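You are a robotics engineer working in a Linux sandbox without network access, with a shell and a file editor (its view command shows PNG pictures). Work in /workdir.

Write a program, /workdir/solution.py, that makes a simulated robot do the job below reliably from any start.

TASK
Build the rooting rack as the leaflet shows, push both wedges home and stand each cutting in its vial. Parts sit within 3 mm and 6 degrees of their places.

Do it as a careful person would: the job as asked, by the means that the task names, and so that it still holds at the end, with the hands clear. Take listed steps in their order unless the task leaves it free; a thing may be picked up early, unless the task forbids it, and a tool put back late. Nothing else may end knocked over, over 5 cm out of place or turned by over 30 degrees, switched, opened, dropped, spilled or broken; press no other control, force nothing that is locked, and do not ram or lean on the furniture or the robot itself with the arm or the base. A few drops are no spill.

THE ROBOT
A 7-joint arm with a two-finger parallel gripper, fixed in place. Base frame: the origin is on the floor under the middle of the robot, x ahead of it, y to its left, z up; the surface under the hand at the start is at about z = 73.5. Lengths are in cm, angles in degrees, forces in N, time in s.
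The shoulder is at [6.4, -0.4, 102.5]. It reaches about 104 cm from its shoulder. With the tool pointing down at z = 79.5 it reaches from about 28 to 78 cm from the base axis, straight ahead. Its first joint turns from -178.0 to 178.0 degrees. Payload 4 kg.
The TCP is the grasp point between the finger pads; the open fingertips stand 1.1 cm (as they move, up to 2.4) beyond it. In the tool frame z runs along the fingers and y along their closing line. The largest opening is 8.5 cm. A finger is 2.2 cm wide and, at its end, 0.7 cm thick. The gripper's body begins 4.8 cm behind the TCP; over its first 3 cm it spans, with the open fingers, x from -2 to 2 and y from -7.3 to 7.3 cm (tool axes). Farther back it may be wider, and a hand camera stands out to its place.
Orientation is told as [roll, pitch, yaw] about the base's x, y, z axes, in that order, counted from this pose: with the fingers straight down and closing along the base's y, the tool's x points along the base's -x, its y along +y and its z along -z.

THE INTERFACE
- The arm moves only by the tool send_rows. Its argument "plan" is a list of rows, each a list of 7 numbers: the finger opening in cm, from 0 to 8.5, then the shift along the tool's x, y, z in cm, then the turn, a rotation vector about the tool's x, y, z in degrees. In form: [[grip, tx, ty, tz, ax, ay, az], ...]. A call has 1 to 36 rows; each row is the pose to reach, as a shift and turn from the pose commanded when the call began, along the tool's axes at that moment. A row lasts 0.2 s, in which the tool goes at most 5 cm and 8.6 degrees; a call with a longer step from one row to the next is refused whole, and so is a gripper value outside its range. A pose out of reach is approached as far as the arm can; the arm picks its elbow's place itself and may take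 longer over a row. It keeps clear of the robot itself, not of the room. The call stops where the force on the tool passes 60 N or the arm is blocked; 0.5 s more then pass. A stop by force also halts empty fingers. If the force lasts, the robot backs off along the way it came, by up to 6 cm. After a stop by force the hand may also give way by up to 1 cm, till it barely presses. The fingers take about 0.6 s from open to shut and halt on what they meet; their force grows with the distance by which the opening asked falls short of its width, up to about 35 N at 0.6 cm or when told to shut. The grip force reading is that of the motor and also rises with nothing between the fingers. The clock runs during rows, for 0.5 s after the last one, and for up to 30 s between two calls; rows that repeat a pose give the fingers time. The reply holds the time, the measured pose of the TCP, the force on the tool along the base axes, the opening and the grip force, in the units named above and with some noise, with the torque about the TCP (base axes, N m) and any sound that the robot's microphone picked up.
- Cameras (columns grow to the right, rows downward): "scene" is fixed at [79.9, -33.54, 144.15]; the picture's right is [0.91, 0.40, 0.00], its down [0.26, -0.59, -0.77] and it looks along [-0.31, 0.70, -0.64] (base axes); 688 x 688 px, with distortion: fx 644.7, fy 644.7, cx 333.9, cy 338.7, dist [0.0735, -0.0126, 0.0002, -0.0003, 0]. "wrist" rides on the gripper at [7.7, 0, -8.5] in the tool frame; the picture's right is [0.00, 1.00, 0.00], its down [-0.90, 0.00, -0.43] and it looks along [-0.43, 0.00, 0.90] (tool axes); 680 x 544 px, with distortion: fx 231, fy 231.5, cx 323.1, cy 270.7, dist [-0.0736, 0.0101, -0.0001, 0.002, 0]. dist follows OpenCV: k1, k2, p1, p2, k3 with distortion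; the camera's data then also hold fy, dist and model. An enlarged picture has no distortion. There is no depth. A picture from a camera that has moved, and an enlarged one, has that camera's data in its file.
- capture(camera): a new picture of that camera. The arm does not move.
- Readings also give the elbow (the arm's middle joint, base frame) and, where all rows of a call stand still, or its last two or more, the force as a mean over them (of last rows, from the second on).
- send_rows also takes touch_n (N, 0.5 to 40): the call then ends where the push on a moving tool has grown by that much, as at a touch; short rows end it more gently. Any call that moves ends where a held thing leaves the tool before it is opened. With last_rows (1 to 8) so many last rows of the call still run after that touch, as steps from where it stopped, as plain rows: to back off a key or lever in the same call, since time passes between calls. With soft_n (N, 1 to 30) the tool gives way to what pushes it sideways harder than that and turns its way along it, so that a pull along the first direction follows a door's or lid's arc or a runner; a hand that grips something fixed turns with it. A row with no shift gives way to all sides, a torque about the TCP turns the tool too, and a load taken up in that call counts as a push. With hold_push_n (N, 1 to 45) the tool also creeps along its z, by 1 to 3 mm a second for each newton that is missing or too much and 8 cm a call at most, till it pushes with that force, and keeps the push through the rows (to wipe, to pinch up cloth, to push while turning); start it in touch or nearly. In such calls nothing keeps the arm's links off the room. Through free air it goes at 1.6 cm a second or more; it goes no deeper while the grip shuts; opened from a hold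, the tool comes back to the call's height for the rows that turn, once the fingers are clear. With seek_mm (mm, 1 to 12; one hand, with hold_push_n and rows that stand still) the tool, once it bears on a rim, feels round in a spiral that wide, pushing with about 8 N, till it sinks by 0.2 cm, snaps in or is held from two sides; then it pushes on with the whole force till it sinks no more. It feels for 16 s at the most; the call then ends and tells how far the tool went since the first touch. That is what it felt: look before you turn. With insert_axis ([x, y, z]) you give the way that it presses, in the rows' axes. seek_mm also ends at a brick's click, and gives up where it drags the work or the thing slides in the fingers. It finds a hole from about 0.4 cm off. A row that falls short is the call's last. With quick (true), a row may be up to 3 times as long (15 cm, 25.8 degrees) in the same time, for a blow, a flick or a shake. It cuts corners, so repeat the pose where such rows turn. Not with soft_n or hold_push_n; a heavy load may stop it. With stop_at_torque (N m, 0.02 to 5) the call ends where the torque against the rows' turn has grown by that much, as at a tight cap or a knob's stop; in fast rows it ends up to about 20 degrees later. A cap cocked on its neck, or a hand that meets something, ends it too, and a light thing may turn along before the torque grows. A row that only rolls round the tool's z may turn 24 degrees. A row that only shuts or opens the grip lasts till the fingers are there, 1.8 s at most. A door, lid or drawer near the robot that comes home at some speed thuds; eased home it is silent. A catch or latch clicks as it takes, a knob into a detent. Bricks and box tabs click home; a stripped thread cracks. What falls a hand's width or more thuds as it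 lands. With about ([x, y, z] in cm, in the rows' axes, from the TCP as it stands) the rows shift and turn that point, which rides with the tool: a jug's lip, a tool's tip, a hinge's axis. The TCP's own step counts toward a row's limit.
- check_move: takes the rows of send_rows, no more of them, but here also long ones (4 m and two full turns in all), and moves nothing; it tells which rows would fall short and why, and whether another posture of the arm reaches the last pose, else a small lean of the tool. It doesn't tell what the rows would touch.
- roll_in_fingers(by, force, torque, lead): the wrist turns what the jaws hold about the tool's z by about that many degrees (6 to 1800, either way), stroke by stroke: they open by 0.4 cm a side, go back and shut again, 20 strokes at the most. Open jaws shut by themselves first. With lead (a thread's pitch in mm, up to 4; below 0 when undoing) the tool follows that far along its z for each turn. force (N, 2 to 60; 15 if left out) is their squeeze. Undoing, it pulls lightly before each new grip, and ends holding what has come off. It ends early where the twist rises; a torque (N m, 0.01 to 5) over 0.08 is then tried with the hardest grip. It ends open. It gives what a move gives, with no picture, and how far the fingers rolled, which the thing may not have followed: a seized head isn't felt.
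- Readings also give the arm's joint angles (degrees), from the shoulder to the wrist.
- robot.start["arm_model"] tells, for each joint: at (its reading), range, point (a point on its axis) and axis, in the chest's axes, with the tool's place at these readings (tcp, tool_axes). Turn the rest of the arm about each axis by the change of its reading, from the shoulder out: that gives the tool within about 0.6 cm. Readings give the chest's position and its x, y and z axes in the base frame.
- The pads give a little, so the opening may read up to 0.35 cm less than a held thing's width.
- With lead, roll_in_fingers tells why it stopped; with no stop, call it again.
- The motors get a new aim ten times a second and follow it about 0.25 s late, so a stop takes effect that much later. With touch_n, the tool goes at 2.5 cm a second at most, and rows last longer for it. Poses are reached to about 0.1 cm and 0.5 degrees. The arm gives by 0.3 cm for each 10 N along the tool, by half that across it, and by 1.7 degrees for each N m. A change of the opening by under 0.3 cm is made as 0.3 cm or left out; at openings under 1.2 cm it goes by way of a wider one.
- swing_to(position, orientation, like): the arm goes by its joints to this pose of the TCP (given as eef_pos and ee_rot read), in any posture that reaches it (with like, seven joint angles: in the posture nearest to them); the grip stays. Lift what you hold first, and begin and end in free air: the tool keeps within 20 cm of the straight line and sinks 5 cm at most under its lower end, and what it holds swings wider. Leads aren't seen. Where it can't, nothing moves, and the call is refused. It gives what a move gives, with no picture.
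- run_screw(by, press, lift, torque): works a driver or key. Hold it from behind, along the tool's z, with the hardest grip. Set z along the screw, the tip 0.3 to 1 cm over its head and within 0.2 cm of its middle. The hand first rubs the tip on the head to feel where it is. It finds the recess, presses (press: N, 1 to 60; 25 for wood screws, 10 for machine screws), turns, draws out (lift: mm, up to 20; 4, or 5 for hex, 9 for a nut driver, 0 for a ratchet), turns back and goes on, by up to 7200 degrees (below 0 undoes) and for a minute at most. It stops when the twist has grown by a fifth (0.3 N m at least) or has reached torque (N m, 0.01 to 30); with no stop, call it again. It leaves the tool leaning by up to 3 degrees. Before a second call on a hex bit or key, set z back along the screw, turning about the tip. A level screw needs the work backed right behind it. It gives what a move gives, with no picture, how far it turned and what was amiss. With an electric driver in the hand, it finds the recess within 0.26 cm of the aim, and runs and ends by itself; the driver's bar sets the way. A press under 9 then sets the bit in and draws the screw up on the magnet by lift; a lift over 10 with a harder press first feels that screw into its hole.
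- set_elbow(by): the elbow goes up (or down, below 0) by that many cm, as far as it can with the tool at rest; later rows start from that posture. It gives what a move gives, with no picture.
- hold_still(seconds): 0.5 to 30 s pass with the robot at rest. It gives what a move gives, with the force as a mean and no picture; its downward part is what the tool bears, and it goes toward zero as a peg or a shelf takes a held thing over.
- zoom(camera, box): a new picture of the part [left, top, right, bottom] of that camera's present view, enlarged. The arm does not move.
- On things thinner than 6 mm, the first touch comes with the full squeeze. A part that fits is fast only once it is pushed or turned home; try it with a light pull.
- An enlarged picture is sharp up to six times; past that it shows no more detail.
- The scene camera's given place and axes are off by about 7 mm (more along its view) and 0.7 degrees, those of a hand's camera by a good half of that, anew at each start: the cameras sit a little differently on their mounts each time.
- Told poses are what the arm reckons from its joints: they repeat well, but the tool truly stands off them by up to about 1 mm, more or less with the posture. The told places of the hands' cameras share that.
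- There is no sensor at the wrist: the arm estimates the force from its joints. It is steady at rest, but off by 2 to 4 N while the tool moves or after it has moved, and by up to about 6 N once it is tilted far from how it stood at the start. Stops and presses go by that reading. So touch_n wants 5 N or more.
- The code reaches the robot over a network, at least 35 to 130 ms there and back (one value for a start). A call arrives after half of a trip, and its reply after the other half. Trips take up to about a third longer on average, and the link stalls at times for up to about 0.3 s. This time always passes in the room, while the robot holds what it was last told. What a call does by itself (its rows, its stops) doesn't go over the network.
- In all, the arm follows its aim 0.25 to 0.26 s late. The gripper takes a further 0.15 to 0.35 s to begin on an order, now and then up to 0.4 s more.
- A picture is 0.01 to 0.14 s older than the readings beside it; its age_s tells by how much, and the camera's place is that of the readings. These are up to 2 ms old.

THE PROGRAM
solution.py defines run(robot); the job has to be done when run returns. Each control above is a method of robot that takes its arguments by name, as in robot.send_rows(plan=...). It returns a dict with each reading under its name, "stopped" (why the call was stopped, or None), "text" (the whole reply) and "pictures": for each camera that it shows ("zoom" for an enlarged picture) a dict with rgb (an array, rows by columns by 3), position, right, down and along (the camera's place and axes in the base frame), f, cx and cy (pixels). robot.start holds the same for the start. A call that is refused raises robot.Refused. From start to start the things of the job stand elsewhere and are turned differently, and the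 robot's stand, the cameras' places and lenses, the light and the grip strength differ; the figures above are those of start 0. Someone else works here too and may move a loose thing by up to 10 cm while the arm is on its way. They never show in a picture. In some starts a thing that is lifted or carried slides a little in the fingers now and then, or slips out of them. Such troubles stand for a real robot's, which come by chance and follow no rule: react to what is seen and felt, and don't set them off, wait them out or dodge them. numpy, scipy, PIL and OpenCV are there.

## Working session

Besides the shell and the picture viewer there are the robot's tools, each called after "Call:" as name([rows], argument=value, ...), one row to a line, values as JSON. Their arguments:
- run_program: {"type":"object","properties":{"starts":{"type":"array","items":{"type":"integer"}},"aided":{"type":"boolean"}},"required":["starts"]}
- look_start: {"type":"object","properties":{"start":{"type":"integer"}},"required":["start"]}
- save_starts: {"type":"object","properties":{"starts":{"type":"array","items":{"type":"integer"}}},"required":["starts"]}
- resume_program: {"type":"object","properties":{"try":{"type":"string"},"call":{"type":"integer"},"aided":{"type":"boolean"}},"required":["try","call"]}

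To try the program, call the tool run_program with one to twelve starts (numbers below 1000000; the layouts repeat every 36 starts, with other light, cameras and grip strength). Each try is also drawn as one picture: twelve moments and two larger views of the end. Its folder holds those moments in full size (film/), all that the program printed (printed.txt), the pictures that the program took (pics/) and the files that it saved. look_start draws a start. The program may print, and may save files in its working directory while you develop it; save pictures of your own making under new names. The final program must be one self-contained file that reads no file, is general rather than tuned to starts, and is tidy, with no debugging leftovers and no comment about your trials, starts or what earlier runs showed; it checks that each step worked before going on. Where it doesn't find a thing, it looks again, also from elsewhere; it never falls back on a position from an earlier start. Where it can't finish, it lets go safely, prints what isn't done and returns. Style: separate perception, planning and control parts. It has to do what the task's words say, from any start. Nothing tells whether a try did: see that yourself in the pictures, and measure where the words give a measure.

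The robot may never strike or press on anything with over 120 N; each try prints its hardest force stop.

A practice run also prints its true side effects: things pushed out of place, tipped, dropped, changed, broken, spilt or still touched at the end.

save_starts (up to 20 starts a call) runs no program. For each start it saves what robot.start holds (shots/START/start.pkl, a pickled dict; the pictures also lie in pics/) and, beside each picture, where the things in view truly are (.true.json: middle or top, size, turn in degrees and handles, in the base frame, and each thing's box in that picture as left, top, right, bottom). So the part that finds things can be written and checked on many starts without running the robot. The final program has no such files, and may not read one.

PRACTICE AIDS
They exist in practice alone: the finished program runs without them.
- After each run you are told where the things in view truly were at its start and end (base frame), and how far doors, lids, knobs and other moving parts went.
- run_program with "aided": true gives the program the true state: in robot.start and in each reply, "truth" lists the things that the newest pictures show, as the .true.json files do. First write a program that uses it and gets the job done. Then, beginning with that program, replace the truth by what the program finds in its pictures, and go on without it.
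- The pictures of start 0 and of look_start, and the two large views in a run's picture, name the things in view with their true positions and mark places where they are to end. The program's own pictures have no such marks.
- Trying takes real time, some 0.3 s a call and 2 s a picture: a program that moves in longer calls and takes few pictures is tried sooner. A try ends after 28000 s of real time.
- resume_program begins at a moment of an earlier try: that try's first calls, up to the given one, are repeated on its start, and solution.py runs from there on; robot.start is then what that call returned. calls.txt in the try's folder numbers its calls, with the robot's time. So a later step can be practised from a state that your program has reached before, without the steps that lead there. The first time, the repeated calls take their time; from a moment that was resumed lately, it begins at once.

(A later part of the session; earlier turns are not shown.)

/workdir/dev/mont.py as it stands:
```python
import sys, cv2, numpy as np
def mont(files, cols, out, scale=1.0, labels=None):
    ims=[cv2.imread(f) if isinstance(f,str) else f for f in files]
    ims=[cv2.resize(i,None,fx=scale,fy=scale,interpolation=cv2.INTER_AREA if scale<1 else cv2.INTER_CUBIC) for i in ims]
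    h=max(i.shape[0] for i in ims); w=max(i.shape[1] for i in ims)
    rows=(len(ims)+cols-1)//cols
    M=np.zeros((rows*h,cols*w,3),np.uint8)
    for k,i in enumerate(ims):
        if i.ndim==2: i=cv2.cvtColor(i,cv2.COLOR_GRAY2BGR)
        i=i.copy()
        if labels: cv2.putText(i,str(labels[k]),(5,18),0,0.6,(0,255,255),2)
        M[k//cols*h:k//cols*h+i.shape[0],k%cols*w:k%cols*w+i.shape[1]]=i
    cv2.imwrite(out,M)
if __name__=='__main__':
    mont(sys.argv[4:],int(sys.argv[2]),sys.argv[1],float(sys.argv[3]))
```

Call:
run_program(starts=[8], aided=true)

```text
start 8: the program crashed; ended at 6 s after 18 calls; force stops 0; side effects: none; picture: runs/004_start8/film.png
truly, at the start (base frame, cm): side cheek middle [34.4, 57.0, 79.6], turned -45.0 degrees; locking wedge middle [19.1, 67.5, 75.4], turned -67.0 degrees; side cheek middle [66.2, 25.2, 79.6], turned -45.0 degrees; locking wedge middle [60.1, 38.9, 75.4], turned 136.0 degrees; top rail middle [36.9, 27.7, 76.1], turned -45.0 degrees; rooting vial middle [38.4, 38.4, 79.9], turned -109.0 degrees; tradescantia cutting middle [72.1, 29.7, 75.7], turned -141.0 degrees; rooting vial middle [23.9, 51.9, 79.9], turned 102.0 degrees; pothos cutting middle [61.0, 23.8, 76.1], turned 27.0 degrees; rooting vial middle [42.1, 30.7, 79.9], turned -12.0 degrees; coleus cutting middle [74.1, 19.6, 75.8], turned -115.0 degrees; rooting vial middle [16.0, 59.8, 79.9], turned 180.0 degrees; philodendron cutting middle [74.1, 8.7, 75.8], turned 119.0 degrees; slate sign middle [27.3, 65.5, 76.8], turned -45.0 degrees; work board middle [44.1, 34.9, 76.6], turned -45.0 degrees; rooting rack base middle [49.3, 40.1, 75.4], turned -45.0 degrees
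truly, at the end (base frame, cm): side cheek middle [34.4, 57.0, 79.6], turned -45.0 degrees; locking wedge middle [19.1, 67.5, 75.4], turned -67.0 degrees; side cheek middle [66.2, 25.2, 79.6], turned -45.0 degrees; locking wedge middle [60.1, 38.9, 75.4], turned 136.0 degrees; top rail middle [36.9, 27.7, 76.1], turned -45.0 degrees; rooting vial middle [38.4, 38.4, 79.9], turned -109.0 degrees; tradescantia cutting middle [72.1, 29.7, 75.7], turned -141.0 degrees; rooting vial middle [23.9, 51.9, 79.9], turned 102.0 degrees; pothos cutting middle [61.0, 23.8, 76.1], turned 27.0 degrees; rooting vial middle [42.1, 30.7, 79.9], turned -12.0 degrees; coleus cutting middle [74.1, 19.6, 75.8], turned -115.0 degrees; rooting vial middle [16.0, 59.8, 79.9], turned 180.0 degrees; philodendron cutting middle [74.1, 8.7, 75.8], turned 119.0 degrees; slate sign middle [27.3, 65.5, 76.8], turned -45.0 degrees; rooting rack base middle [49.3, 40.1, 75.4], turned -45.0 degrees; work board middle [44.1, 34.9, 76.6], turned -45.0 degrees
 ]), 'down': array([0.5046, 0.5023, 0.7022]), 'along': array([ 0.4957,  0.4974, -0.712 ]), 'f': 231.0, 'cx': 323.1, 'cy': 270.7, 'fy': 231.5, 'dist': array([-0.0736,  0.0101, -0.0001,  0.002 ,  0.    ]), 'model': 'radial', 'age_s': 0.109} taken
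0.6246075630187988 1.82 times; it has an f, cx and cy of its own
0.5788891315460205 5.60 times; it has an f, cx and cy of its own
0.5478911399841309 5.76 times; it has an f, cx and cy of its own
0.5660274028778076 5.53 times; it has an f, cx and cy of its own
0.4989347457885742 5.34 times; it has an f, cx and cy of its own
0.5518782138824463 5.51 times; it has an f, cx and cy of its own
0.5008807182312012 5.27 times; it has an f, cx and cy of its own
0.577580451965332 5.00 times; it has an f, cx and cy of its own
0.5635404586791992 4.77 times; it has an f, cx and cy of its own
0.6507439613342285 t: 5.7
eef_pos: [46.39, 37.2, 94.41]
ee_rot: [-0.1, -0.2, 45.0]
force: [-0.8, -0.9, -0.9]
torque: [0.25, -0.16, 0.11]
grip_width: 8.53
grasp_force: 0.0
joint angles: [21.9, 43.2, -40.9, 72.0, 27.8, 74.4, 162.8]
elbow: [32.69, 10.01, 133.41]
joints allow a turn about the tool's z of: [360.0, -30.0]
chest position: [0.01, 0.0, 102.48]
chest axes: [[1.0, 0.0, 0.0], [0.0, 1.0, 0.0], [0.0, 0.0, 1.0]] [] ['stopped', 'text', 't', 'eef_pos', 'ee_rot', 'force', 'torque', 'grip_width', 'grasp_force', 'joint angles', 'elbow', "joints allow a turn about the tool's z of", 'chest position', 'chest axes', 'truth', 'pictures']
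want [46.44594155 37.24594155 94.4       ]
0.5920817852020264 2.00 times; it has an f, cx and cy of its own
0.5585861206054688 5.83 times; it has an f, cx and cy of its own
0.5811326503753662 6.02 times; it has an f, cx and cy of its own
Traceback (most recent call last):
  File "solution.py", line 37, in run
    zoom([-12,0,2],14); zoom([0,0,2],14); zoom([0,-17.5,2],40)
                                          ~~~~^^^^^^^^^^^^^^^^
  File "solution.py", line 27, in zoom
    r=robot.zoom(camera=cam,box=[u-h,v-h*.8,u+h,v+h*.8]); print(time.time()-t,r['text'])
Refused: -75.30136634233483 is not a number from 0 to 544
```

```bash
cd /workdir; ls runs/004_start8/pics | grep png | tr '\n' ' '; P=runs/004_start8/pics; python3 dev/mont.py view/a.png 3 0.85 $P/005_zoom.png $P/006_zoom.png $P/007_zoom.png $P/008_zoom.png $P/009_zoom.png $P/010_zoom.png; cat runs/004_start8/calls.txt | cut -c1-150 | head -8; head -30 runs/004_start8/printed.txt
```

```text
000_scene.png 000_wrist.png 003_wrist.png 004_zoom.png 005_zoom.png 006_zoom.png 007_zoom.png 008_zoom.png 009_zoom.png 010_zoom.png 011_zoom.png 012_zoom.png 015_wrist.png 016_zoom.png 017_zoom.png 018_zoom.png 1 2.0 s send_rows
2 3.3 s send_rows
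3 3.4 s capture
4 3.5 s zoom
5 3.6 s zoom
6 3.7 s zoom
7 3.8 s zoom
8 3.9 s zoom
0.9173016548156738 t: 2.0
eef_pos: [49.32, 40.08, 106.44]
ee_rot: [0.1, 0.1, 44.8]
force: [0.1, -0.8, -0.1]
torque: [-0.15, -0.09, -0.06]
grip_width: 8.53
grasp_force: 0.0
joint angles: [35.1, 43.0, -21.8, 41.9, 14.7, 97.1, 175.2]
elbow: [29.69, 15.9, 133.39]
joints allow a turn about the tool's z of: [360.0, 0.0]
chest position: [0.01, 0.0, 102.48]
chest axes: [[1.0, 0.0, 0.0], [0.0, 1.0, 0.0], [0.0, 0.0, 1.0]] [] ['stopped', 'text', 't', 'eef_pos', 'ee_rot', 'force', 'torque', 'grip_width', 'grasp_force', 'joint angles', 'elbow', "joints allow a turn about the tool's z of", 'chest position', 'chest axes', 'truth', 'pictures']
want [ 49.27436867  40.07436867 106.4       ]
0.5878090858459473 t: 3.3
eef_pos: [54.89, 45.72, 100.46]
ee_rot: [0.1, -19.1, 45.0]
force: [-1.9, -2.0, 0.9]
torque: [0.39, -0.26, 0.0]
grip_width: 8.53
grasp_force: 0.0
joint angles: [24.4, 43.8, -40.6, 61.7, 32.2, 64.7, 163.8]
elbow: [32.5, 11.29, 133.2]
joints allow a turn about the tool's z of: [360.0, -20.0]
chest position: [0.01, 0.0, 102.48]
chest axes: [[1.0, 0.0, 0.0], [0.0, 1.0, 0.0], [0.0, 0.0, 1.0]] [] ['stopped', 'text', 't', 'eef_pos', 'ee_rot', 'force', 'torque', 'grip_width', 'grasp_force', 'joint angles', 'elbow', "joints allow a turn about the tool's z of", 'chest position', 'chest axes', 'truth', 'pictures']
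want [ 54.93122292  45.73122292 100.4       ]
{'position': array([ 47.8 ,  38.62, 105.89]), 'right': array([-0.7069,  0.7073,  0.002 ]), 'down': array([0.5046, 0.5023, 0.7022]), 'along': array([ 0.4957,  0.4974, -0.712 ]), 'f': 231.0, 'cx': 323.1, 'cy': 270.7, 'fy': 231.5, 'dist': array([-0.0736,  0.0101, -0.0001,  0.002 ,  0.    ]), 'model': 'radial', 'age_s': 0.109} taken
0.6246075630187988 1.82 times; it has an f, cx and cy of its own
0.5788891315460205 5.60 times; it has an f, cx and cy of its own
0.5478911399841309 5.76 times; it has an f, cx and cy of its own
```

View /workdir/view/a.png

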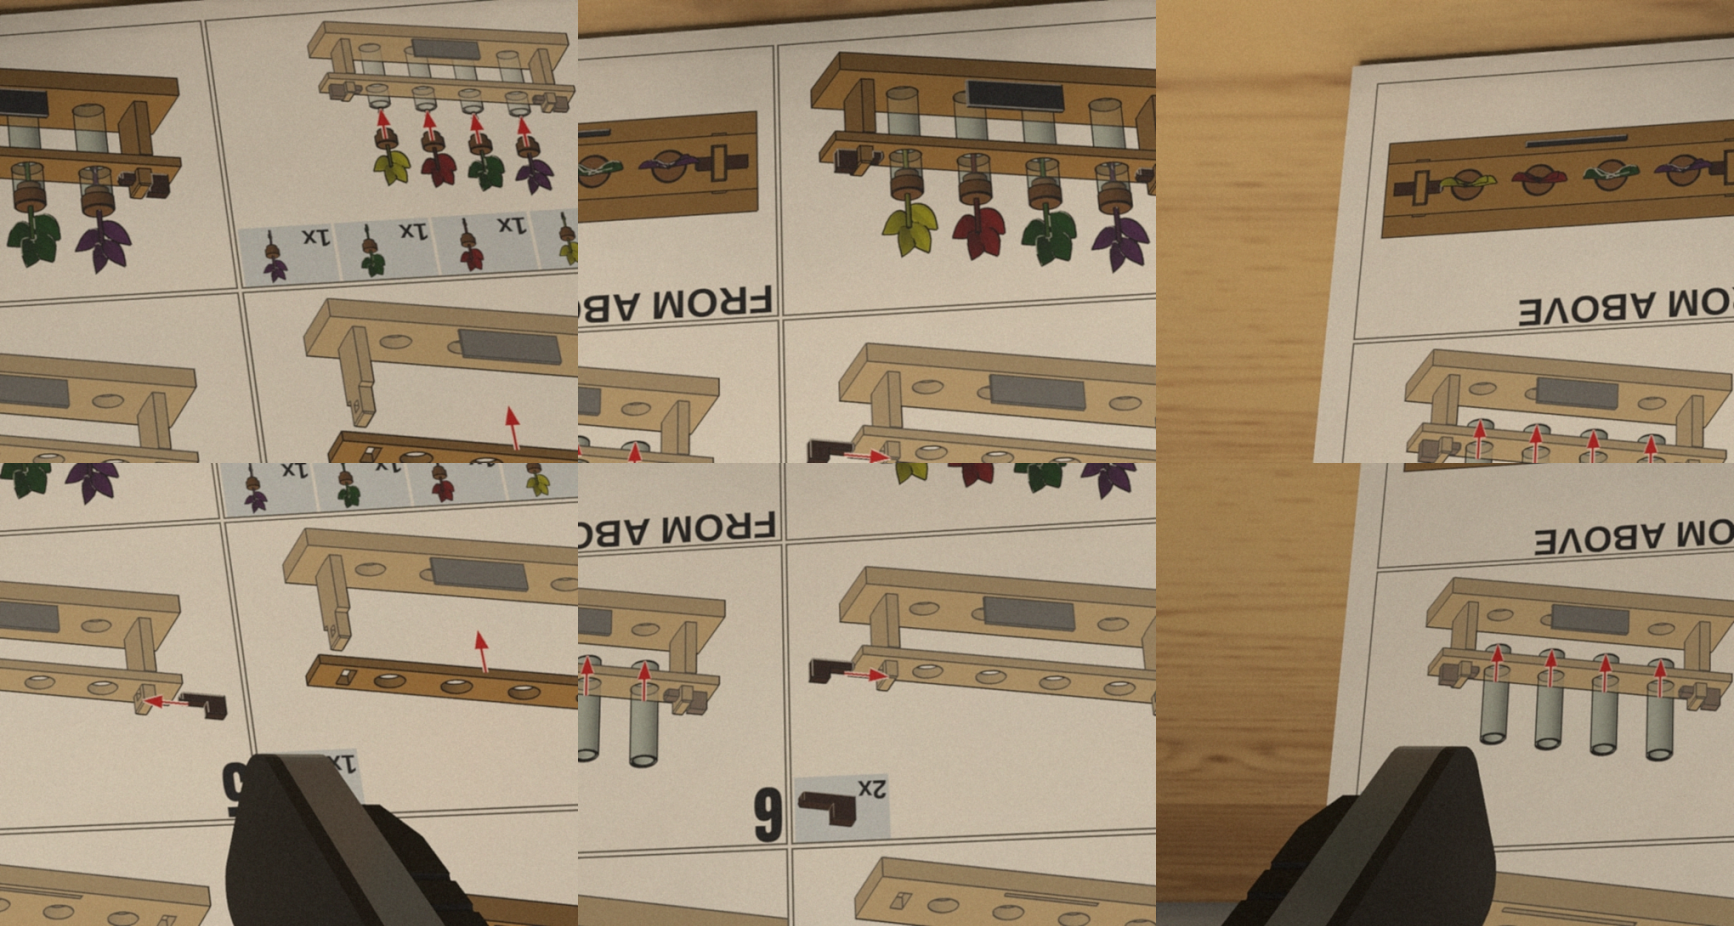

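```bash
cd /workdir; P=runs/004_start8/pics; python3 - <<'EOF'
import sys; sys.path.insert(0,'dev')
from mont import *
P='runs/004_start8/pics/'
mont([cv2.imread(P+f)[::-1,::-1] for f in ('004_zoom.png','015_wrist.png','017_zoom.png','018_zoom.png')],2,'view/a.png',1.1)
EOF
```

```text
(no output)
```

View /workdir/view/a.png

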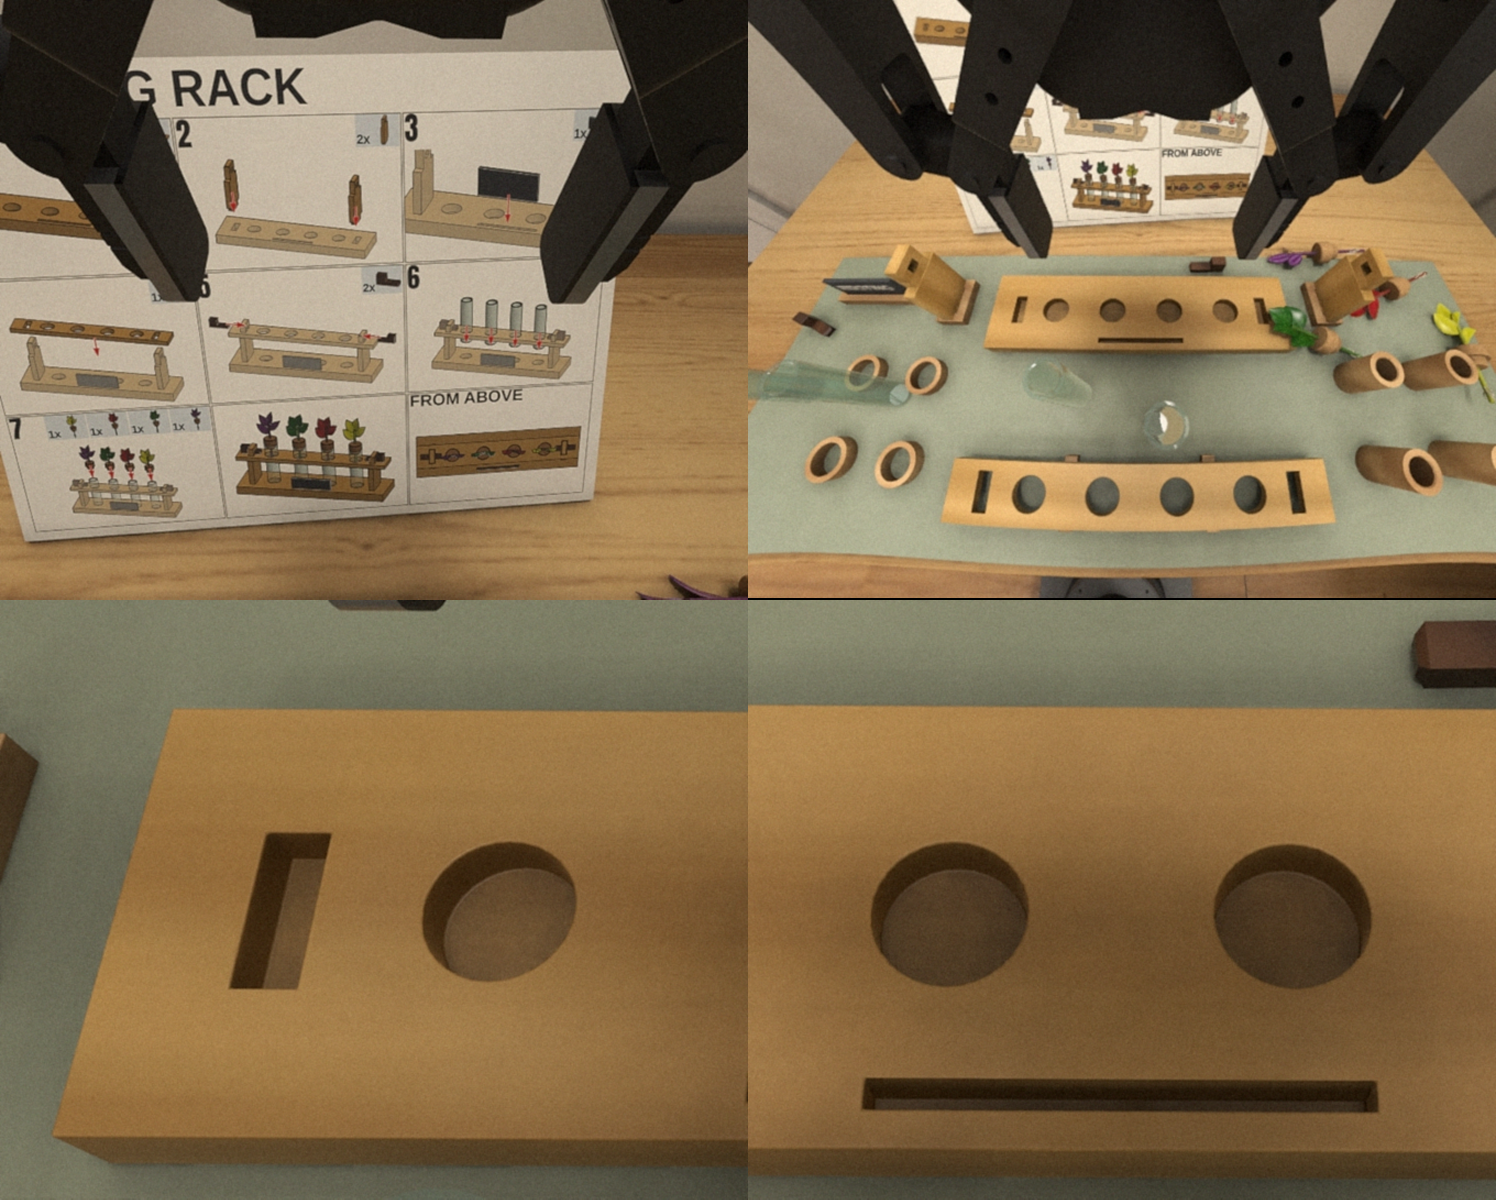

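```bash
cd /workdir; mkdir -p src exp; cat > exp/lib0.py <<'EOF'
import numpy as np, time, pickle
from scipy.spatial.transform import Rotation as Rot
R0=np.diag([-1.,1,-1])
def unit(v): return np.array(v,float)/np.linalg.norm(v)
def pose(R=np.eye(3),p=(0,0,0)):
    T=np.eye(4); T[:3,:3]=R; T[:3,3]=p; return T
def frame(p,z,x):
    z=unit(z); x=unit(np.array(x)-z*(z@x)); return pose(np.c_[x,np.cross(z,x),z],p)
inv=np.linalg.inv
class Kin:
    def __init__(s,st):
        m=st['arm_model']; c=np.array(st['chest position'])
        s.at=np.radians(m['at']); s.lim=np.radians(m['range']); s.pt=np.array(m['point'])+c; s.ax=np.array([unit(a) for a in m['axis']])
        s.T0=pose(Rot.from_matrix(np.array(m['tool_axes']).T).as_matrix(),np.array(m['tcp'])+c)
    def fk(s,q):
        T=np.eye(4); P=[];A=[]
        for i in range(7):
            P.append(T[:3,:3]@s.pt[i]+T[:3,3]); A.append(T[:3,:3]@s.ax[i])
            R=Rot.from_rotvec(s.ax[i]*(q[i]-s.at[i])).as_matrix(); T=T@pose(R,s.pt[i]-R@s.pt[i])
        return T@s.T0,np.array(P),np.array(A)
    def ik(s,G,q):
        q=np.array(q,float)
        for _ in range(60):
            T,P,A=s.fk(q)
            e=np.r_[G[:3,3]-T[:3,3],20*Rot.from_matrix(G[:3,:3]@T[:3,:3].T).as_rotvec()]
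            if np.abs(e).max()<0.01: break
            J=np.r_[np.cross(A,T[:3,3]-P).T,20*A.T]; J[:,2]=0
            d=J.T@np.linalg.solve(J@J.T+1*np.eye(6),e); q+=d*min(1,0.4/np.abs(d).max())
        q=(q+np.pi)%(2*np.pi)-np.pi
        return q,np.abs(e).max()<0.05 and (q>s.lim[:,0]+.02).all() and (q<s.lim[:,1]-.02).all()
class X:
    def __init__(s,robot,board=None):
        s.r=robot; s.last=robot.start; st=robot.start; s.g=8.5; s.log=[]
        if board is None:
            w=[t for t in st['truth'] if t['name']=='top rail'][0]
            B=Rot.from_euler('z',w['yaw'],degrees=True).as_matrix(); board=pose(B,np.array(w['centre'])+B@[0,17.5,-1.7])
        s.B=board
        s.kin=Kin(st) if 'arm_model' in st else None
    def tool(s,r=None):
        r=r or s.last
        return inv(s.B)@pose(Rot.from_euler('xyz',r['ee_rot'],degrees=True).as_matrix()@R0,r['eef_pos'])
    def show(s,tag):
        r=s.last; T=s.tool()
        print(tag,'t',r['t'],'p',T[:3,3].round(2),'F',(s.B[:3,:3].T@r['force']).round(1),'g',r['grip_width'],r['grasp_force'],'stop',r['stopped'],{k:v for k,v in r.items() if k not in('stopped','text','t','eef_pos','ee_rot','force','torque','grip_width','grasp_force','joint angles','elbow',"joints allow a turn about the tool's z of",'chest position','chest axes','truth','pictures','arm_model')})
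    def move(s,G,g=None,step=4,hold=0,**kw):
        if g is not None: s.g=g
        D=inv(s.tool())@G; d=D[:3,3]; rv=Rot.from_matrix(D[:3,:3]).as_rotvec(degrees=True)
        n=min(36-hold,int(max(np.linalg.norm(d)/step,np.linalg.norm(rv)/8))+1)
        rows=[[s.g,*(d*k/n),*(rv*k/n)] for k in range(1,n+1)]; rows+=[rows[-1]]*hold
        s.last=s.r.send_rows(plan=[[float(v) for v in r] for r in rows],**kw); return s.last
    def rel(s,d,**kw):
        return s.move(pose(p=d)@s.tool(),**kw)
    def grip(s,g,n=1):
        s.g=g; s.last=s.r.send_rows(plan=[[g,0,0,0,0,0,0]]*n)
    def swing(s,G):
        W=s.B@G; az=np.arctan2(W[1,3],W[0,3]-6); best=None
        for q5 in (0,1.5,-1.5):
          for q6 in (1.2,-1):
            for q7 in (-2,0,2):
                q,ok=s.kin.ik(W,[az,.6,0,1.3,q5,q6,q7])
                if ok and q[1]>-.5 and (best is None or abs(q[4])<abs(best[4])-.01): best=q
          if best is not None: break
        if best is None: print('no ik',G[:3,3]); return False
        t=time.time(); t0=s.last['t']; q0=s.last['joint angles']
        try: s.last=s.r.swing_to(position=W[:3,3].tolist(),orientation=Rot.from_matrix(W[:3,:3]@R0).as_euler('xyz',degrees=True).tolist(),like=np.degrees(best).tolist())
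        except s.r.Refused as e: print('refused',e); return False
        print('swing',round(time.time()-t,1),round(s.last['t']-t0,1),q0,np.degrees(best).round(0),s.last['joint angles'],(s.tool()[:3,3]-G[:3,3]).round(2),s.last['stopped'])
        return True
    def cap(s,tag,cam='wrist'):
        r=s.r.capture(camera=cam); s.pic=r['pictures'][cam]; s.log.append((tag,cam,s.pic,s.tool(),r.get('truth'))); return r
    def zoom(s,tag,P,size,cam='wrist'):
        pic=s.pic
        d=(s.B@np.r_[P,1])[:3]-pic['position']; z=d@pic['along']
        x,y=d@pic['right']/z,d@pic['down']/z; r2=x*x+y*y; k=1+pic['dist'][0]*r2+pic['dist'][1]*r2*r2
        H,W=pic['rgb'].shape[:2]
        u,v=pic['f']*x*k+pic['cx'],pic['f']*y*k+pic['cy']; h=min(size/2*pic['f']/z,W/2); hv=h*H/W
        u=np.clip(u,h,W-h); v=np.clip(v,hv,H-hv)
        r=s.r.zoom(camera=cam,box=[u-h,v-hv,u+h,v+hv]); s.log.append((tag,cam,r['pictures']['zoom'],s.tool(),None))
    def view(s,P,az,el,dist):
        """tool pose whose camera looks at P from azimuth az, elevation el"""
        az,el=np.radians([az,el]); d=np.array([np.cos(az)*np.cos(el),np.sin(az)*np.cos(el),np.sin(el)])
        h=np.array([np.cos(az),np.sin(az),0]); up=np.array([0,0,1.])
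        a=np.pi/2-el-np.radians(10)
        z=-up*np.cos(a)-h*np.sin(a); x=h*np.cos(a)-up*np.sin(a)
        return frame(np.array(P)+d*dist-7.7*x+8.5*z,z,x)
    def truth(s,name):
        out=[]
        for t in (s.last.get('truth') or s.r.start['truth']):
            if name in t['name']: out.append(((inv(s.B)@np.r_[t['centre'],1])[:3].round(2),t['yaw'],t['tilt']))
        return out
    def save(s): pickle.dump((s.B,s.log),open('log.pkl','wb'))
EOF
cat > exp/e1.py <<'EOF'
def run(robot):
    x=X(robot)
    x.rel([0,0,3])
    # gripper seen from the scene camera
    sc=robot.start['pictures']['scene']; C=(inv(x.B)@np.r_[sc['position'],1])[:3]
    P=np.array([12,-12,24.]); los=unit(P-C); right=unit(np.cross(los,[0,0,1])); down=np.cross(los,right)
    for nm,xa in (('front',-los),('side',right)):
        if not x.swing(frame(P,down,xa)): continue
        x.cap('g'+nm,'scene')
        x.zoom('g'+nm+'all',P-down*13,36,'scene')
        for g in (8.5,6,4,2,0) if nm=='front' else (0,8.5):
            x.grip(g,3); x.show('grip'); x.zoom(f'g{nm}{g}',P-down*5.5,18,'scene'); 
    x.grip(8.5)
    for az in (90,0,180,-60,-120,45):
        if x.swing(x.view([0,0,2],az,70,28)):
            x.rel([0,0,0],hold=1); x.cap(f'cal{az}')
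            x.zoom(f'base{az}',[0,0,2],40); x.zoom(f'baseL{az}',[-10,0,2],20); x.zoom(f'baseR{az}',[10,0,2],20)
    for az in (90,180,0):
        if x.swing(x.view([0,-17.5,2],az,75,28)):
            x.cap(f'calr{az}'); x.zoom(f'railL{az}',[-10,-17.5,2],20); x.zoom(f'railR{az}',[10,-17.5,2],20)
    x.save()
EOF
cat exp/lib0.py exp/e1.py > solution.py
```

```text
(no output)
```

Call:
run_program(starts=[10], aided=true)

```text
start 10: the program ran to its end; ended at 113 s after 70 calls; force stops 0; side effects: none; picture: runs/005_start10/film.png
truly, at the start (base frame, cm): side cheek middle [34.4, 50.0, 79.6], turned -45.0 degrees; locking wedge middle [39.9, 10.2, 75.4], turned -61.0 degrees; side cheek middle [66.2, 18.1, 79.6], turned -45.0 degrees; locking wedge middle [50.2, 15.7, 75.4], turned 51.0 degrees; top rail middle [36.9, 20.6, 76.1], turned -45.0 degrees; rooting vial middle [36.5, 29.0, 79.9], turned 161.0 degrees; tradescantia cutting middle [68.7, 10.4, 75.8], turned -126.0 degrees; rooting vial middle [19.9, 53.5, 79.9], turned -149.0 degrees; pothos cutting middle [67.7, 1.8, 75.8], turned -66.0 degrees; rooting vial middle [48.3, 23.0, 79.9], turned -50.0 degrees; coleus cutting middle [73.6, 18.1, 75.7], turned 158.0 degrees; rooting vial middle [15.8, 36.6, 79.9], turned -17.0 degrees; philodendron cutting middle [54.2, 1.0, 75.8], turned 107.0 degrees; slate sign middle [27.3, 58.4, 76.8], turned -45.0 degrees; work board middle [44.1, 27.9, 76.6], turned -45.0 degrees; rooting rack base middle [49.3, 33.0, 75.4], turned -45.0 degrees
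truly, at the end (base frame, cm): side cheek middle [34.4, 50.0, 79.6], turned -45.0 degrees; locking wedge middle [39.9, 10.2, 75.4], turned -61.0 degrees; side cheek middle [66.2, 18.1, 79.6], turned -45.0 degrees; locking wedge middle [50.2, 15.7, 75.4], turned 51.0 degrees; top rail middle [36.9, 20.6, 76.1], turned -45.0 degrees; rooting vial middle [36.5, 29.0, 79.9], turned 161.0 degrees; tradescantia cutting middle [68.7, 10.4, 75.8], turned -126.0 degrees; rooting vial middle [19.9, 53.5, 79.9], turned -149.0 degrees; pothos cutting middle [67.7, 1.8, 75.8], turned -66.0 degrees; rooting vial middle [48.3, 23.0, 79.9], turned -50.0 degrees; coleus cutting middle [73.6, 18.1, 75.7], turned 158.0 degrees; rooting vial middle [15.8, 36.6, 79.9], turned -17.0 degrees; philodendron cutting middle [54.2, 1.0, 75.8], turned 107.0 degrees; slate sign middle [27.3, 58.4, 76.8], turned -45.0 degrees; work board middle [44.1, 27.9, 76.6], turned -45.0 degrees; rooting rack base middle [49.3, 33.0, 75.4], turned -45.0 degrees
.   86.   30.   78. -121.] [40.9, 30.6, 2.3, 86.0, 29.3, 77.6, -120.6] [-0.   -0.03 -0.06] None
grip t 16.6 p [ 12.   -12.05  23.96] F [-1.2  0.9  1.3] g 8.51 0.1 stop None {'mean force': [-0.14, 1.55, 1.3]}
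grip t 18.3 p [ 12.   -12.05  23.96] F [-1.2  0.9  1.2] g 6.0 0.1 stop None {'mean force': [-0.15, 1.59, 1.27]}
grip t 20.0 p [ 12.   -12.05  23.96] F [-1.1  1.1  1.2] g 3.99 0.0 stop None {'mean force': [-0.12, 1.55, 1.21]}
grip t 21.6 p [ 12.   -12.05  23.96] F [-1.1  0.9  1.2] g 2.01 0.0 stop None {'mean force': [-0.11, 1.55, 1.21]}
grip t 23.3 p [ 12.   -12.05  23.96] F [-1.1  1.1  1.2] g 0.0 18.2 stop None {'mean force': [-0.08, 1.52, 1.23]}
swing 2.5 5.3 [40.9, 30.5, 2.2, 86.1, 29.3, 77.6, -120.6] [ 39.  31.   0.  86.  30.  78. -31.] [38.7, 30.6, -1.0, 85.9, 30.6, 78.2, -31.8] [-0.02  0.    0.01] None
grip t 30.0 p [ 11.97 -11.99  24.02] F [-1.3  1.7 -0.5] g 0.0 17.7 stop None {'mean force': [0.43, 2.06, -0.5]}
grip t 31.9 p [ 11.98 -12.    24.02] F [-1.1  1.7 -0.4] g 8.51 0.1 stop None {'mean force': [0.43, 2.06, -0.52]}
swing 1.1 2.7 [38.7, 30.6, -1.0, 85.9, 30.5, 78.2, -31.8] [38. 44.  0. 57.  1. 88.  7.] [37.8, 44.6, -0.4, 57.0, 1.4, 88.5, 6.8] [-0.03  0.04 -0.02] None
swing 1.8 5.2 [37.8, 44.5, -0.4, 57.0, 1.5, 88.4, 6.7] [ 31.  37.   0.  71. -10.  75. -73.] [31.5, 37.3, 0.7, 70.9, -10.6, 74.4, -72.9] [-0.01 -0.03  0.01] None
swing 3.3 9.2 [31.5, 37.3, 0.7, 70.9, -10.6, 74.4, -72.9] [43. 35.  0. 74. 11. 70. 88.] [43.4, 35.2, 0.1, 74.7, 10.7, 69.9, 87.9] [ 0.04  0.02 -0.04] None
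swing 4.3 12.3 [43.4, 35.2, 0.1, 74.7, 10.7, 69.9, 87.8] [  33.   30.    0.   84.   -8.   59. -134.] [34.2, 30.0, 1.9, 84.0, -8.9, 58.8, -133.7] [ 0.   -0.03  0.01] None
swing 5.4 15.5 [34.2, 30.0, 1.9, 84.0, -8.8, 58.8, -133.7] [ 40.  29.   0.  86.   5.  56. 153.] [39.3, 29.1, -0.9, 85.6, 5.6, 56.4, 152.3] [-0.03 -0.03 -0.01] None
swing 4.0 10.4 [39.3, 29.1, -0.9, 85.6, 5.6, 56.4, 152.3] [ 34.  43.   0.  60.  -6.  85. -33.] [34.1, 42.8, 0.9, 60.4, -6.1, 85.2, -32.4] [ 0.06 -0.05  0.04] None
swing 1.2 3.3 [34.1, 42.8, 0.9, 60.4, -6.1, 85.2, -32.4] [ 34.  16.   0. 105.   1.  63.  11.] [31.5, 16.3, -3.0, 105.1, 1.9, 63.6, 9.7] [ 0.   -0.07  0.03] None
swing 1.9 5.4 [31.5, 16.3, -3.0, 105.1, 1.9, 63.6, 9.7] [ 36.  14.   0. 108.   6.  57.  96.] [34.3, 14.2, -1.8, 108.1, 6.4, 57.1, 95.6] [-0.01  0.02 -0.01] None
swing 3.5 9.5 [34.3, 14.2, -1.8, 108.1, 6.4, 57.1, 95.6] [ 31.  15.   0. 107.  -6.  59. -73.] [32.4, 14.7, 1.2, 107.4, -5.8, 59.0, -73.1] [-0.06 -0.01 -0.05] None
```

```bash
cd /workdir; ls runs/005_start10; head -3 runs/005_start10/printed.txt; python3 - <<'EOF'
import sys; sys.path.insert(0,'dev')
from mont import *
import pickle, glob
B,log=pickle.load(open(glob.glob('runs/005_start10/**/log.pkl',recursive=True)[0],'rb'))
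ims=[];lab=[]
for tag,cam,pic,T,_ in log:
    if tag.startswith('g') and 'dist' not in pic:
        im=np.ascontiguousarray(((pic['rgb'][...,::-1]/255.)**0.6*255).astype(np.uint8))
        W=B@T
        def pr(p):
            d=(W@np.r_[p,1])[:3]-pic['position']; z=d@pic['along']; return (int(pic['f']*(d@pic['right'])/z+pic['cx']),int(pic['f']*(d@pic['down'])/z+pic['cy']))
        st=5 if 'all' in tag else 2
        e=np.array([0,1,0]) if 'front' in tag else np.array([1,0,0])
        ov=im.copy()
        for a in range(-20,21,st):
            cv2.line(ov,pr(e*a+[0,0,-30]),pr(e*a+[0,0,4]),(0,0,255) if a==0 else (255,255,0),1)
        for z in range(-30,5,st):
            cv2.line(ov,pr(e*-20+[0,0,z]),pr(e*20+[0,0,z]),(0,0,255) if z==0 else (255,255,0),1)
        ims.append(cv2.addWeighted(im,.6,ov,.4,0)); lab.append(tag)
print(lab)
mont([ims[i] for i in (0,6,1,3,5,7)],3,'view/a.png',0.9,[lab[i] for i in (0,6,1,3,5,7)])
EOF
```

```text
calls.txt
film
film.png
log.pkl
pics
printed.txt
solution.py
swing 6.0 13.9 [12.8, 14.8, -26.7, 80.3, 6.6, 86.5, 141.0] [  39.   31.    0.   86.   30.   78. -121.] [40.9, 30.6, 2.3, 86.0, 29.3, 77.6, -120.6] [-0.   -0.03 -0.06] None
grip t 16.6 p [ 12.   -12.05  23.96] F [-1.2  0.9  1.3] g 8.51 0.1 stop None {'mean force': [-0.14, 1.55, 1.3]}
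grip t 18.3 p [ 12.   -12.05  23.96] F [-1.2  0.9  1.2] g 6.0 0.1 stop None {'mean force': [-0.15, 1.59, 1.27]}
['gfrontall', 'gfront8.5', 'gfront6', 'gfront4', 'gfront2', 'gfront0', 'gsideall', 'gside0', 'gside8.5']
```

View /workdir/view/a.png

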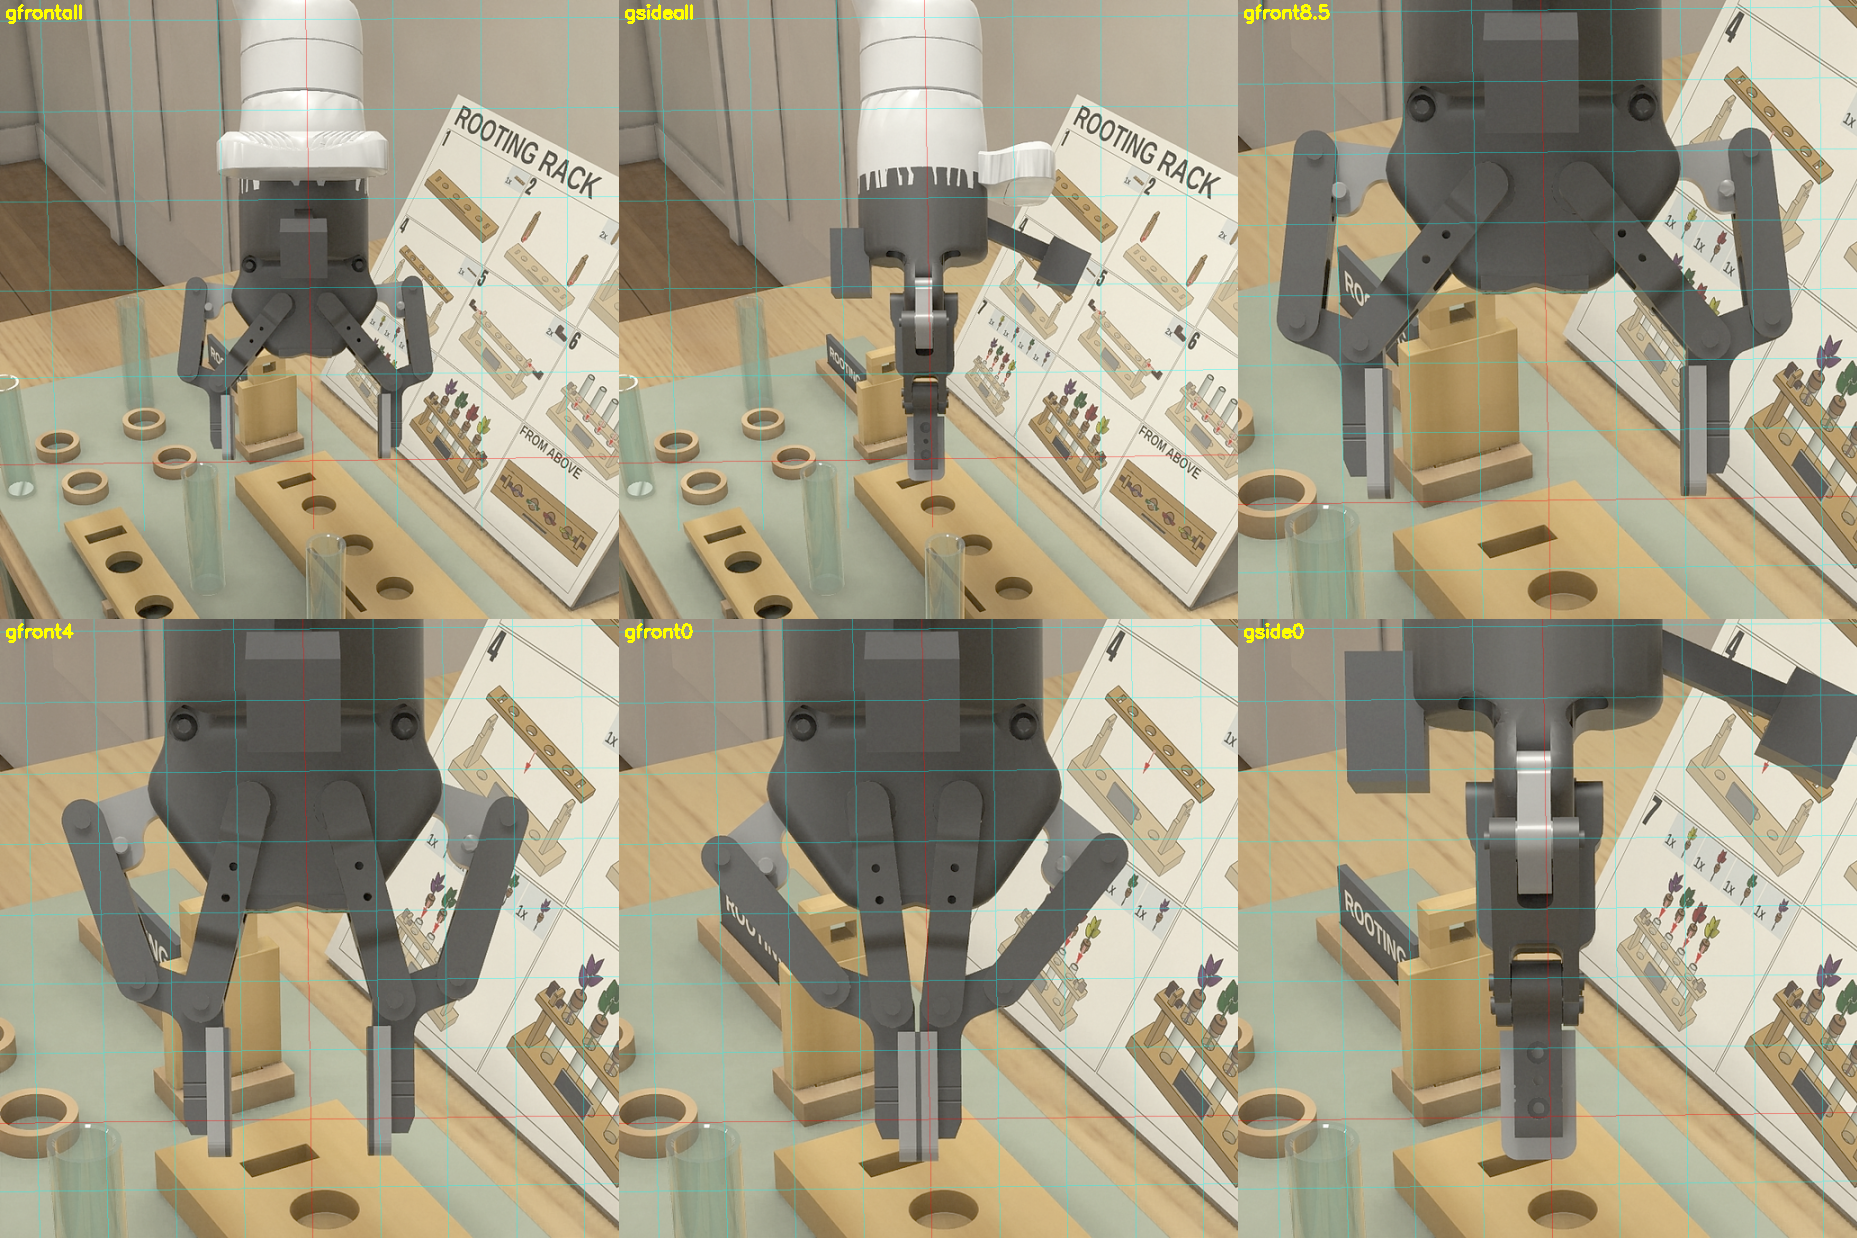

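```bash
cd /workdir; cat > exp/e2.py <<'EOF'
def run(robot):
    x=X(robot)
    x.rel([0,0,3])
    def look(tag,P,az,el,d,size):
        G=x.view(P,az,el,d)
        if x.swing(G):
            x.rel([0,0,0],hold=1); x.cap(tag); x.zoom(tag+'z',P,size)
    look('cut0',[27,-12,1.5],90,85,22,20)
    x.zoom('phil',[26.1,-19.1,1.4],14); x.zoom('poth',[35.1,-9,1.4],14); x.zoom('trad',[29.7,-2.2,1.4],14)
    x.zoom('wedge0',[12.9,-11.6,1],10)
    look('cheek0',[22.5,1.5,5],20,45,28,14)
    x.zoom('cole',[27.7,6.7,1.3],14)
    look('cheek1',[22.5,1.5,5],-10,30,34,14)
    look('wedge1',[12.9,-11.6,1],0,50,27,8)
    look('wedge2',[9.5,-22.7,1],60,55,25,8)
    look('vial0',[6.4,-7.7,5.5],90,60,28,16)
    look('vial1',[-6.2,-11.8,11],90,88,14,8)
    look('cheek2',[-22.5,1.5,5],160,45,28,14)
    look('rings',[-26,-12,1],120,80,28,26)
    look('slate',[-33.5,2.5,2],200,60,25,14)
    look('slate',[-33.5,2.5,2],250,50,28,14)
    x.save()
EOF
cat exp/lib0.py exp/e2.py > solution.py
```

```text
(no output)
```

Call:
run_program(starts=[10], aided=true)

```text
start 10: the program ran to its end; ended at 41 s after 38 calls; force stops 0; side effects: none; picture: runs/006_start10/film.png
truly, at the start (base frame, cm): side cheek middle [34.4, 50.0, 79.6], turned -45.0 degrees; locking wedge middle [39.9, 10.2, 75.4], turned -61.0 degrees; side cheek middle [66.2, 18.1, 79.6], turned -45.0 degrees; locking wedge middle [50.2, 15.7, 75.4], turned 51.0 degrees; top rail middle [36.9, 20.6, 76.1], turned -45.0 degrees; rooting vial middle [36.5, 29.0, 79.9], turned 161.0 degrees; tradescantia cutting middle [68.7, 10.4, 75.8], turned -126.0 degrees; rooting vial middle [19.9, 53.5, 79.9], turned -149.0 degrees; pothos cutting middle [67.7, 1.8, 75.8], turned -66.0 degrees; rooting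 vial middle [48.3, 23.0, 79.9], turned -50.0 degrees; coleus cutting middle [73.6, 18.1, 75.7], turned 158.0 degrees; rooting vial middle [15.8, 36.6, 79.9], turned -17.0 degrees; philodendron cutting middle [54.2, 1.0, 75.8], turned 107.0 degrees; slate sign middle [27.3, 58.4, 76.8], turned -45.0 degrees; work board middle [44.1, 27.9, 76.6], turned -45.0 degrees; rooting rack base middle [49.3, 33.0, 75.4], turned -45.0 degrees
truly, at the end (base frame, cm): side cheek middle [34.4, 50.0, 79.6], turned -45.0 degrees; locking wedge middle [39.9, 10.2, 75.4], turned -61.0 degrees; side cheek middle [66.2, 18.1, 79.6], turned -45.0 degrees; locking wedge middle [50.2, 15.7, 75.4], turned 51.0 degrees; top rail middle [36.9, 20.6, 76.1], turned -45.0 degrees; rooting vial middle [36.5, 29.0, 79.9], turned 161.0 degrees; tradescantia cutting middle [68.7, 10.4, 75.8], turned -126.0 degrees; rooting vial middle [19.9, 53.5, 79.9], turned -149.0 degrees; pothos cutting middle [67.7, 1.8, 75.8], turned -66.0 degrees; rooting vial middle [48.3, 23.0, 79.9], turned -50.0 degrees; coleus cutting middle [73.6, 18.1, 75.7], turned 158.0 degrees; rooting vial middle [15.8, 36.6, 79.9], turned -17.0 degrees; philodendron cutting middle [54.2, 1.0, 75.8], turned 107.0 degrees; slate sign middle [27.3, 58.4, 76.8], turned -45.0 degrees; leaflet middle [56.4, 56.9, 86.8], turned -44.0 degrees; rooting rack base middle [49.3, 33.0, 75.4], turned -45.0 degrees
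swing 2.3 5.5 [12.8, 14.8, -26.7, 80.3, 6.6, 86.5, 141.0] [-0. 33.  0. 93. -5. 51. 48.] [-0.2, 33.0, 0.2, 92.5, -4.9, 51.2, 48.3] [ 0.03 -0.04  0.01] None
no ik [30.59650384  4.4468864  22.25273606]
no ik [40.21080367 -1.62289254 22.43484753]
swing 2.4 6.2 [-0.2, 33.0, 0.2, 92.5, -4.9, 51.2, 48.3] [  0.  47.   0.  66. -21.  90. -41.] [0.4, 46.7, 0.7, 65.7, -21.1, 89.9, -40.5] [ 0.02  0.02 -0.05] None
swing 1.2 3.0 [0.4, 46.7, 0.7, 65.7, -21.1, 89.9, -40.5] [16. 37.  0. 84. -0. 83. -1.] [15.5, 37.2, -0.5, 84.5, -0.4, 83.2, -1.1] [ 0.02 -0.01 -0.01] None
swing 1.0 2.6 [15.6, 37.2, -0.6, 84.4, -0.2, 83.2, -0.9] [ 32.  47.   0.  48.   4. 104.  13.] [32.0, 47.3, -0.7, 48.5, 5.1, 103.7, 12.5] [-0.04  0.01 -0.02] None
swing 2.0 4.4 [32.0, 47.2, -0.7, 48.6, 5.1, 103.7, 12.5] [ 43.  14.   0. 122.  -0.  36.   3.] [41.0, 14.1, -2.0, 122.3, 0.2, 35.6, 1.8] [ 0.02 -0.02 -0.05] None
no ik [-30.59650384   4.4468864   22.25273606]
swing 1.1 2.4 [41.1, 14.2, -2.0, 122.2, 0.3, 35.7, 1.8] [69. 22.  0. 98.  0. 59.  6.] [67.3, 22.4, -1.8, 98.1, 1.0, 59.4, 5.6] [-0.03  0.03  0.01] None
swing 1.8 4.2 [67.2, 22.3, -1.8, 98.2, 0.9, 59.4, 5.6] [81. 53.  0. 47. 19. 85. 71.] [80.3, 53.6, -2.9, 46.9, 21.4, 86.2, 70.2] [-0.03 -0.01 -0.03] None
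swing 1.3 2.9 [80.3, 53.6, -2.9, 47.0, 21.4, 86.1, 70.2] [89. 32.  0. 90. 36. 49. 94.] [89.8, 32.1, 1.4, 90.6, 35.7, 48.8, 94.2] [-0.04 -0.04  0.05] None
```

```bash
cd /workdir; python3 - <<'EOF'
import sys; sys.path.insert(0,'dev')
from mont import *
import pickle, glob
B,log=pickle.load(open('runs/006_start10/log.pkl','rb'))
ims=[];lab=[]
for tag,cam,pic,T,_ in log:
    if 'dist' not in pic:
        ims.append(np.ascontiguousarray(((pic['rgb'][::-1,::-1,::-1]/255.)**0.8*255).astype(np.uint8))); lab.append(tag)
print(lab)
mont(ims[1:],4,'view/a.png',0.7,lab[1:])
EOF
```

```text
['cut0z', 'phil', 'poth', 'trad', 'wedge0', 'cole', 'wedge1z', 'wedge2z', 'vial0z', 'vial1z', 'ringsz', 'slatez', 'slatez']
```

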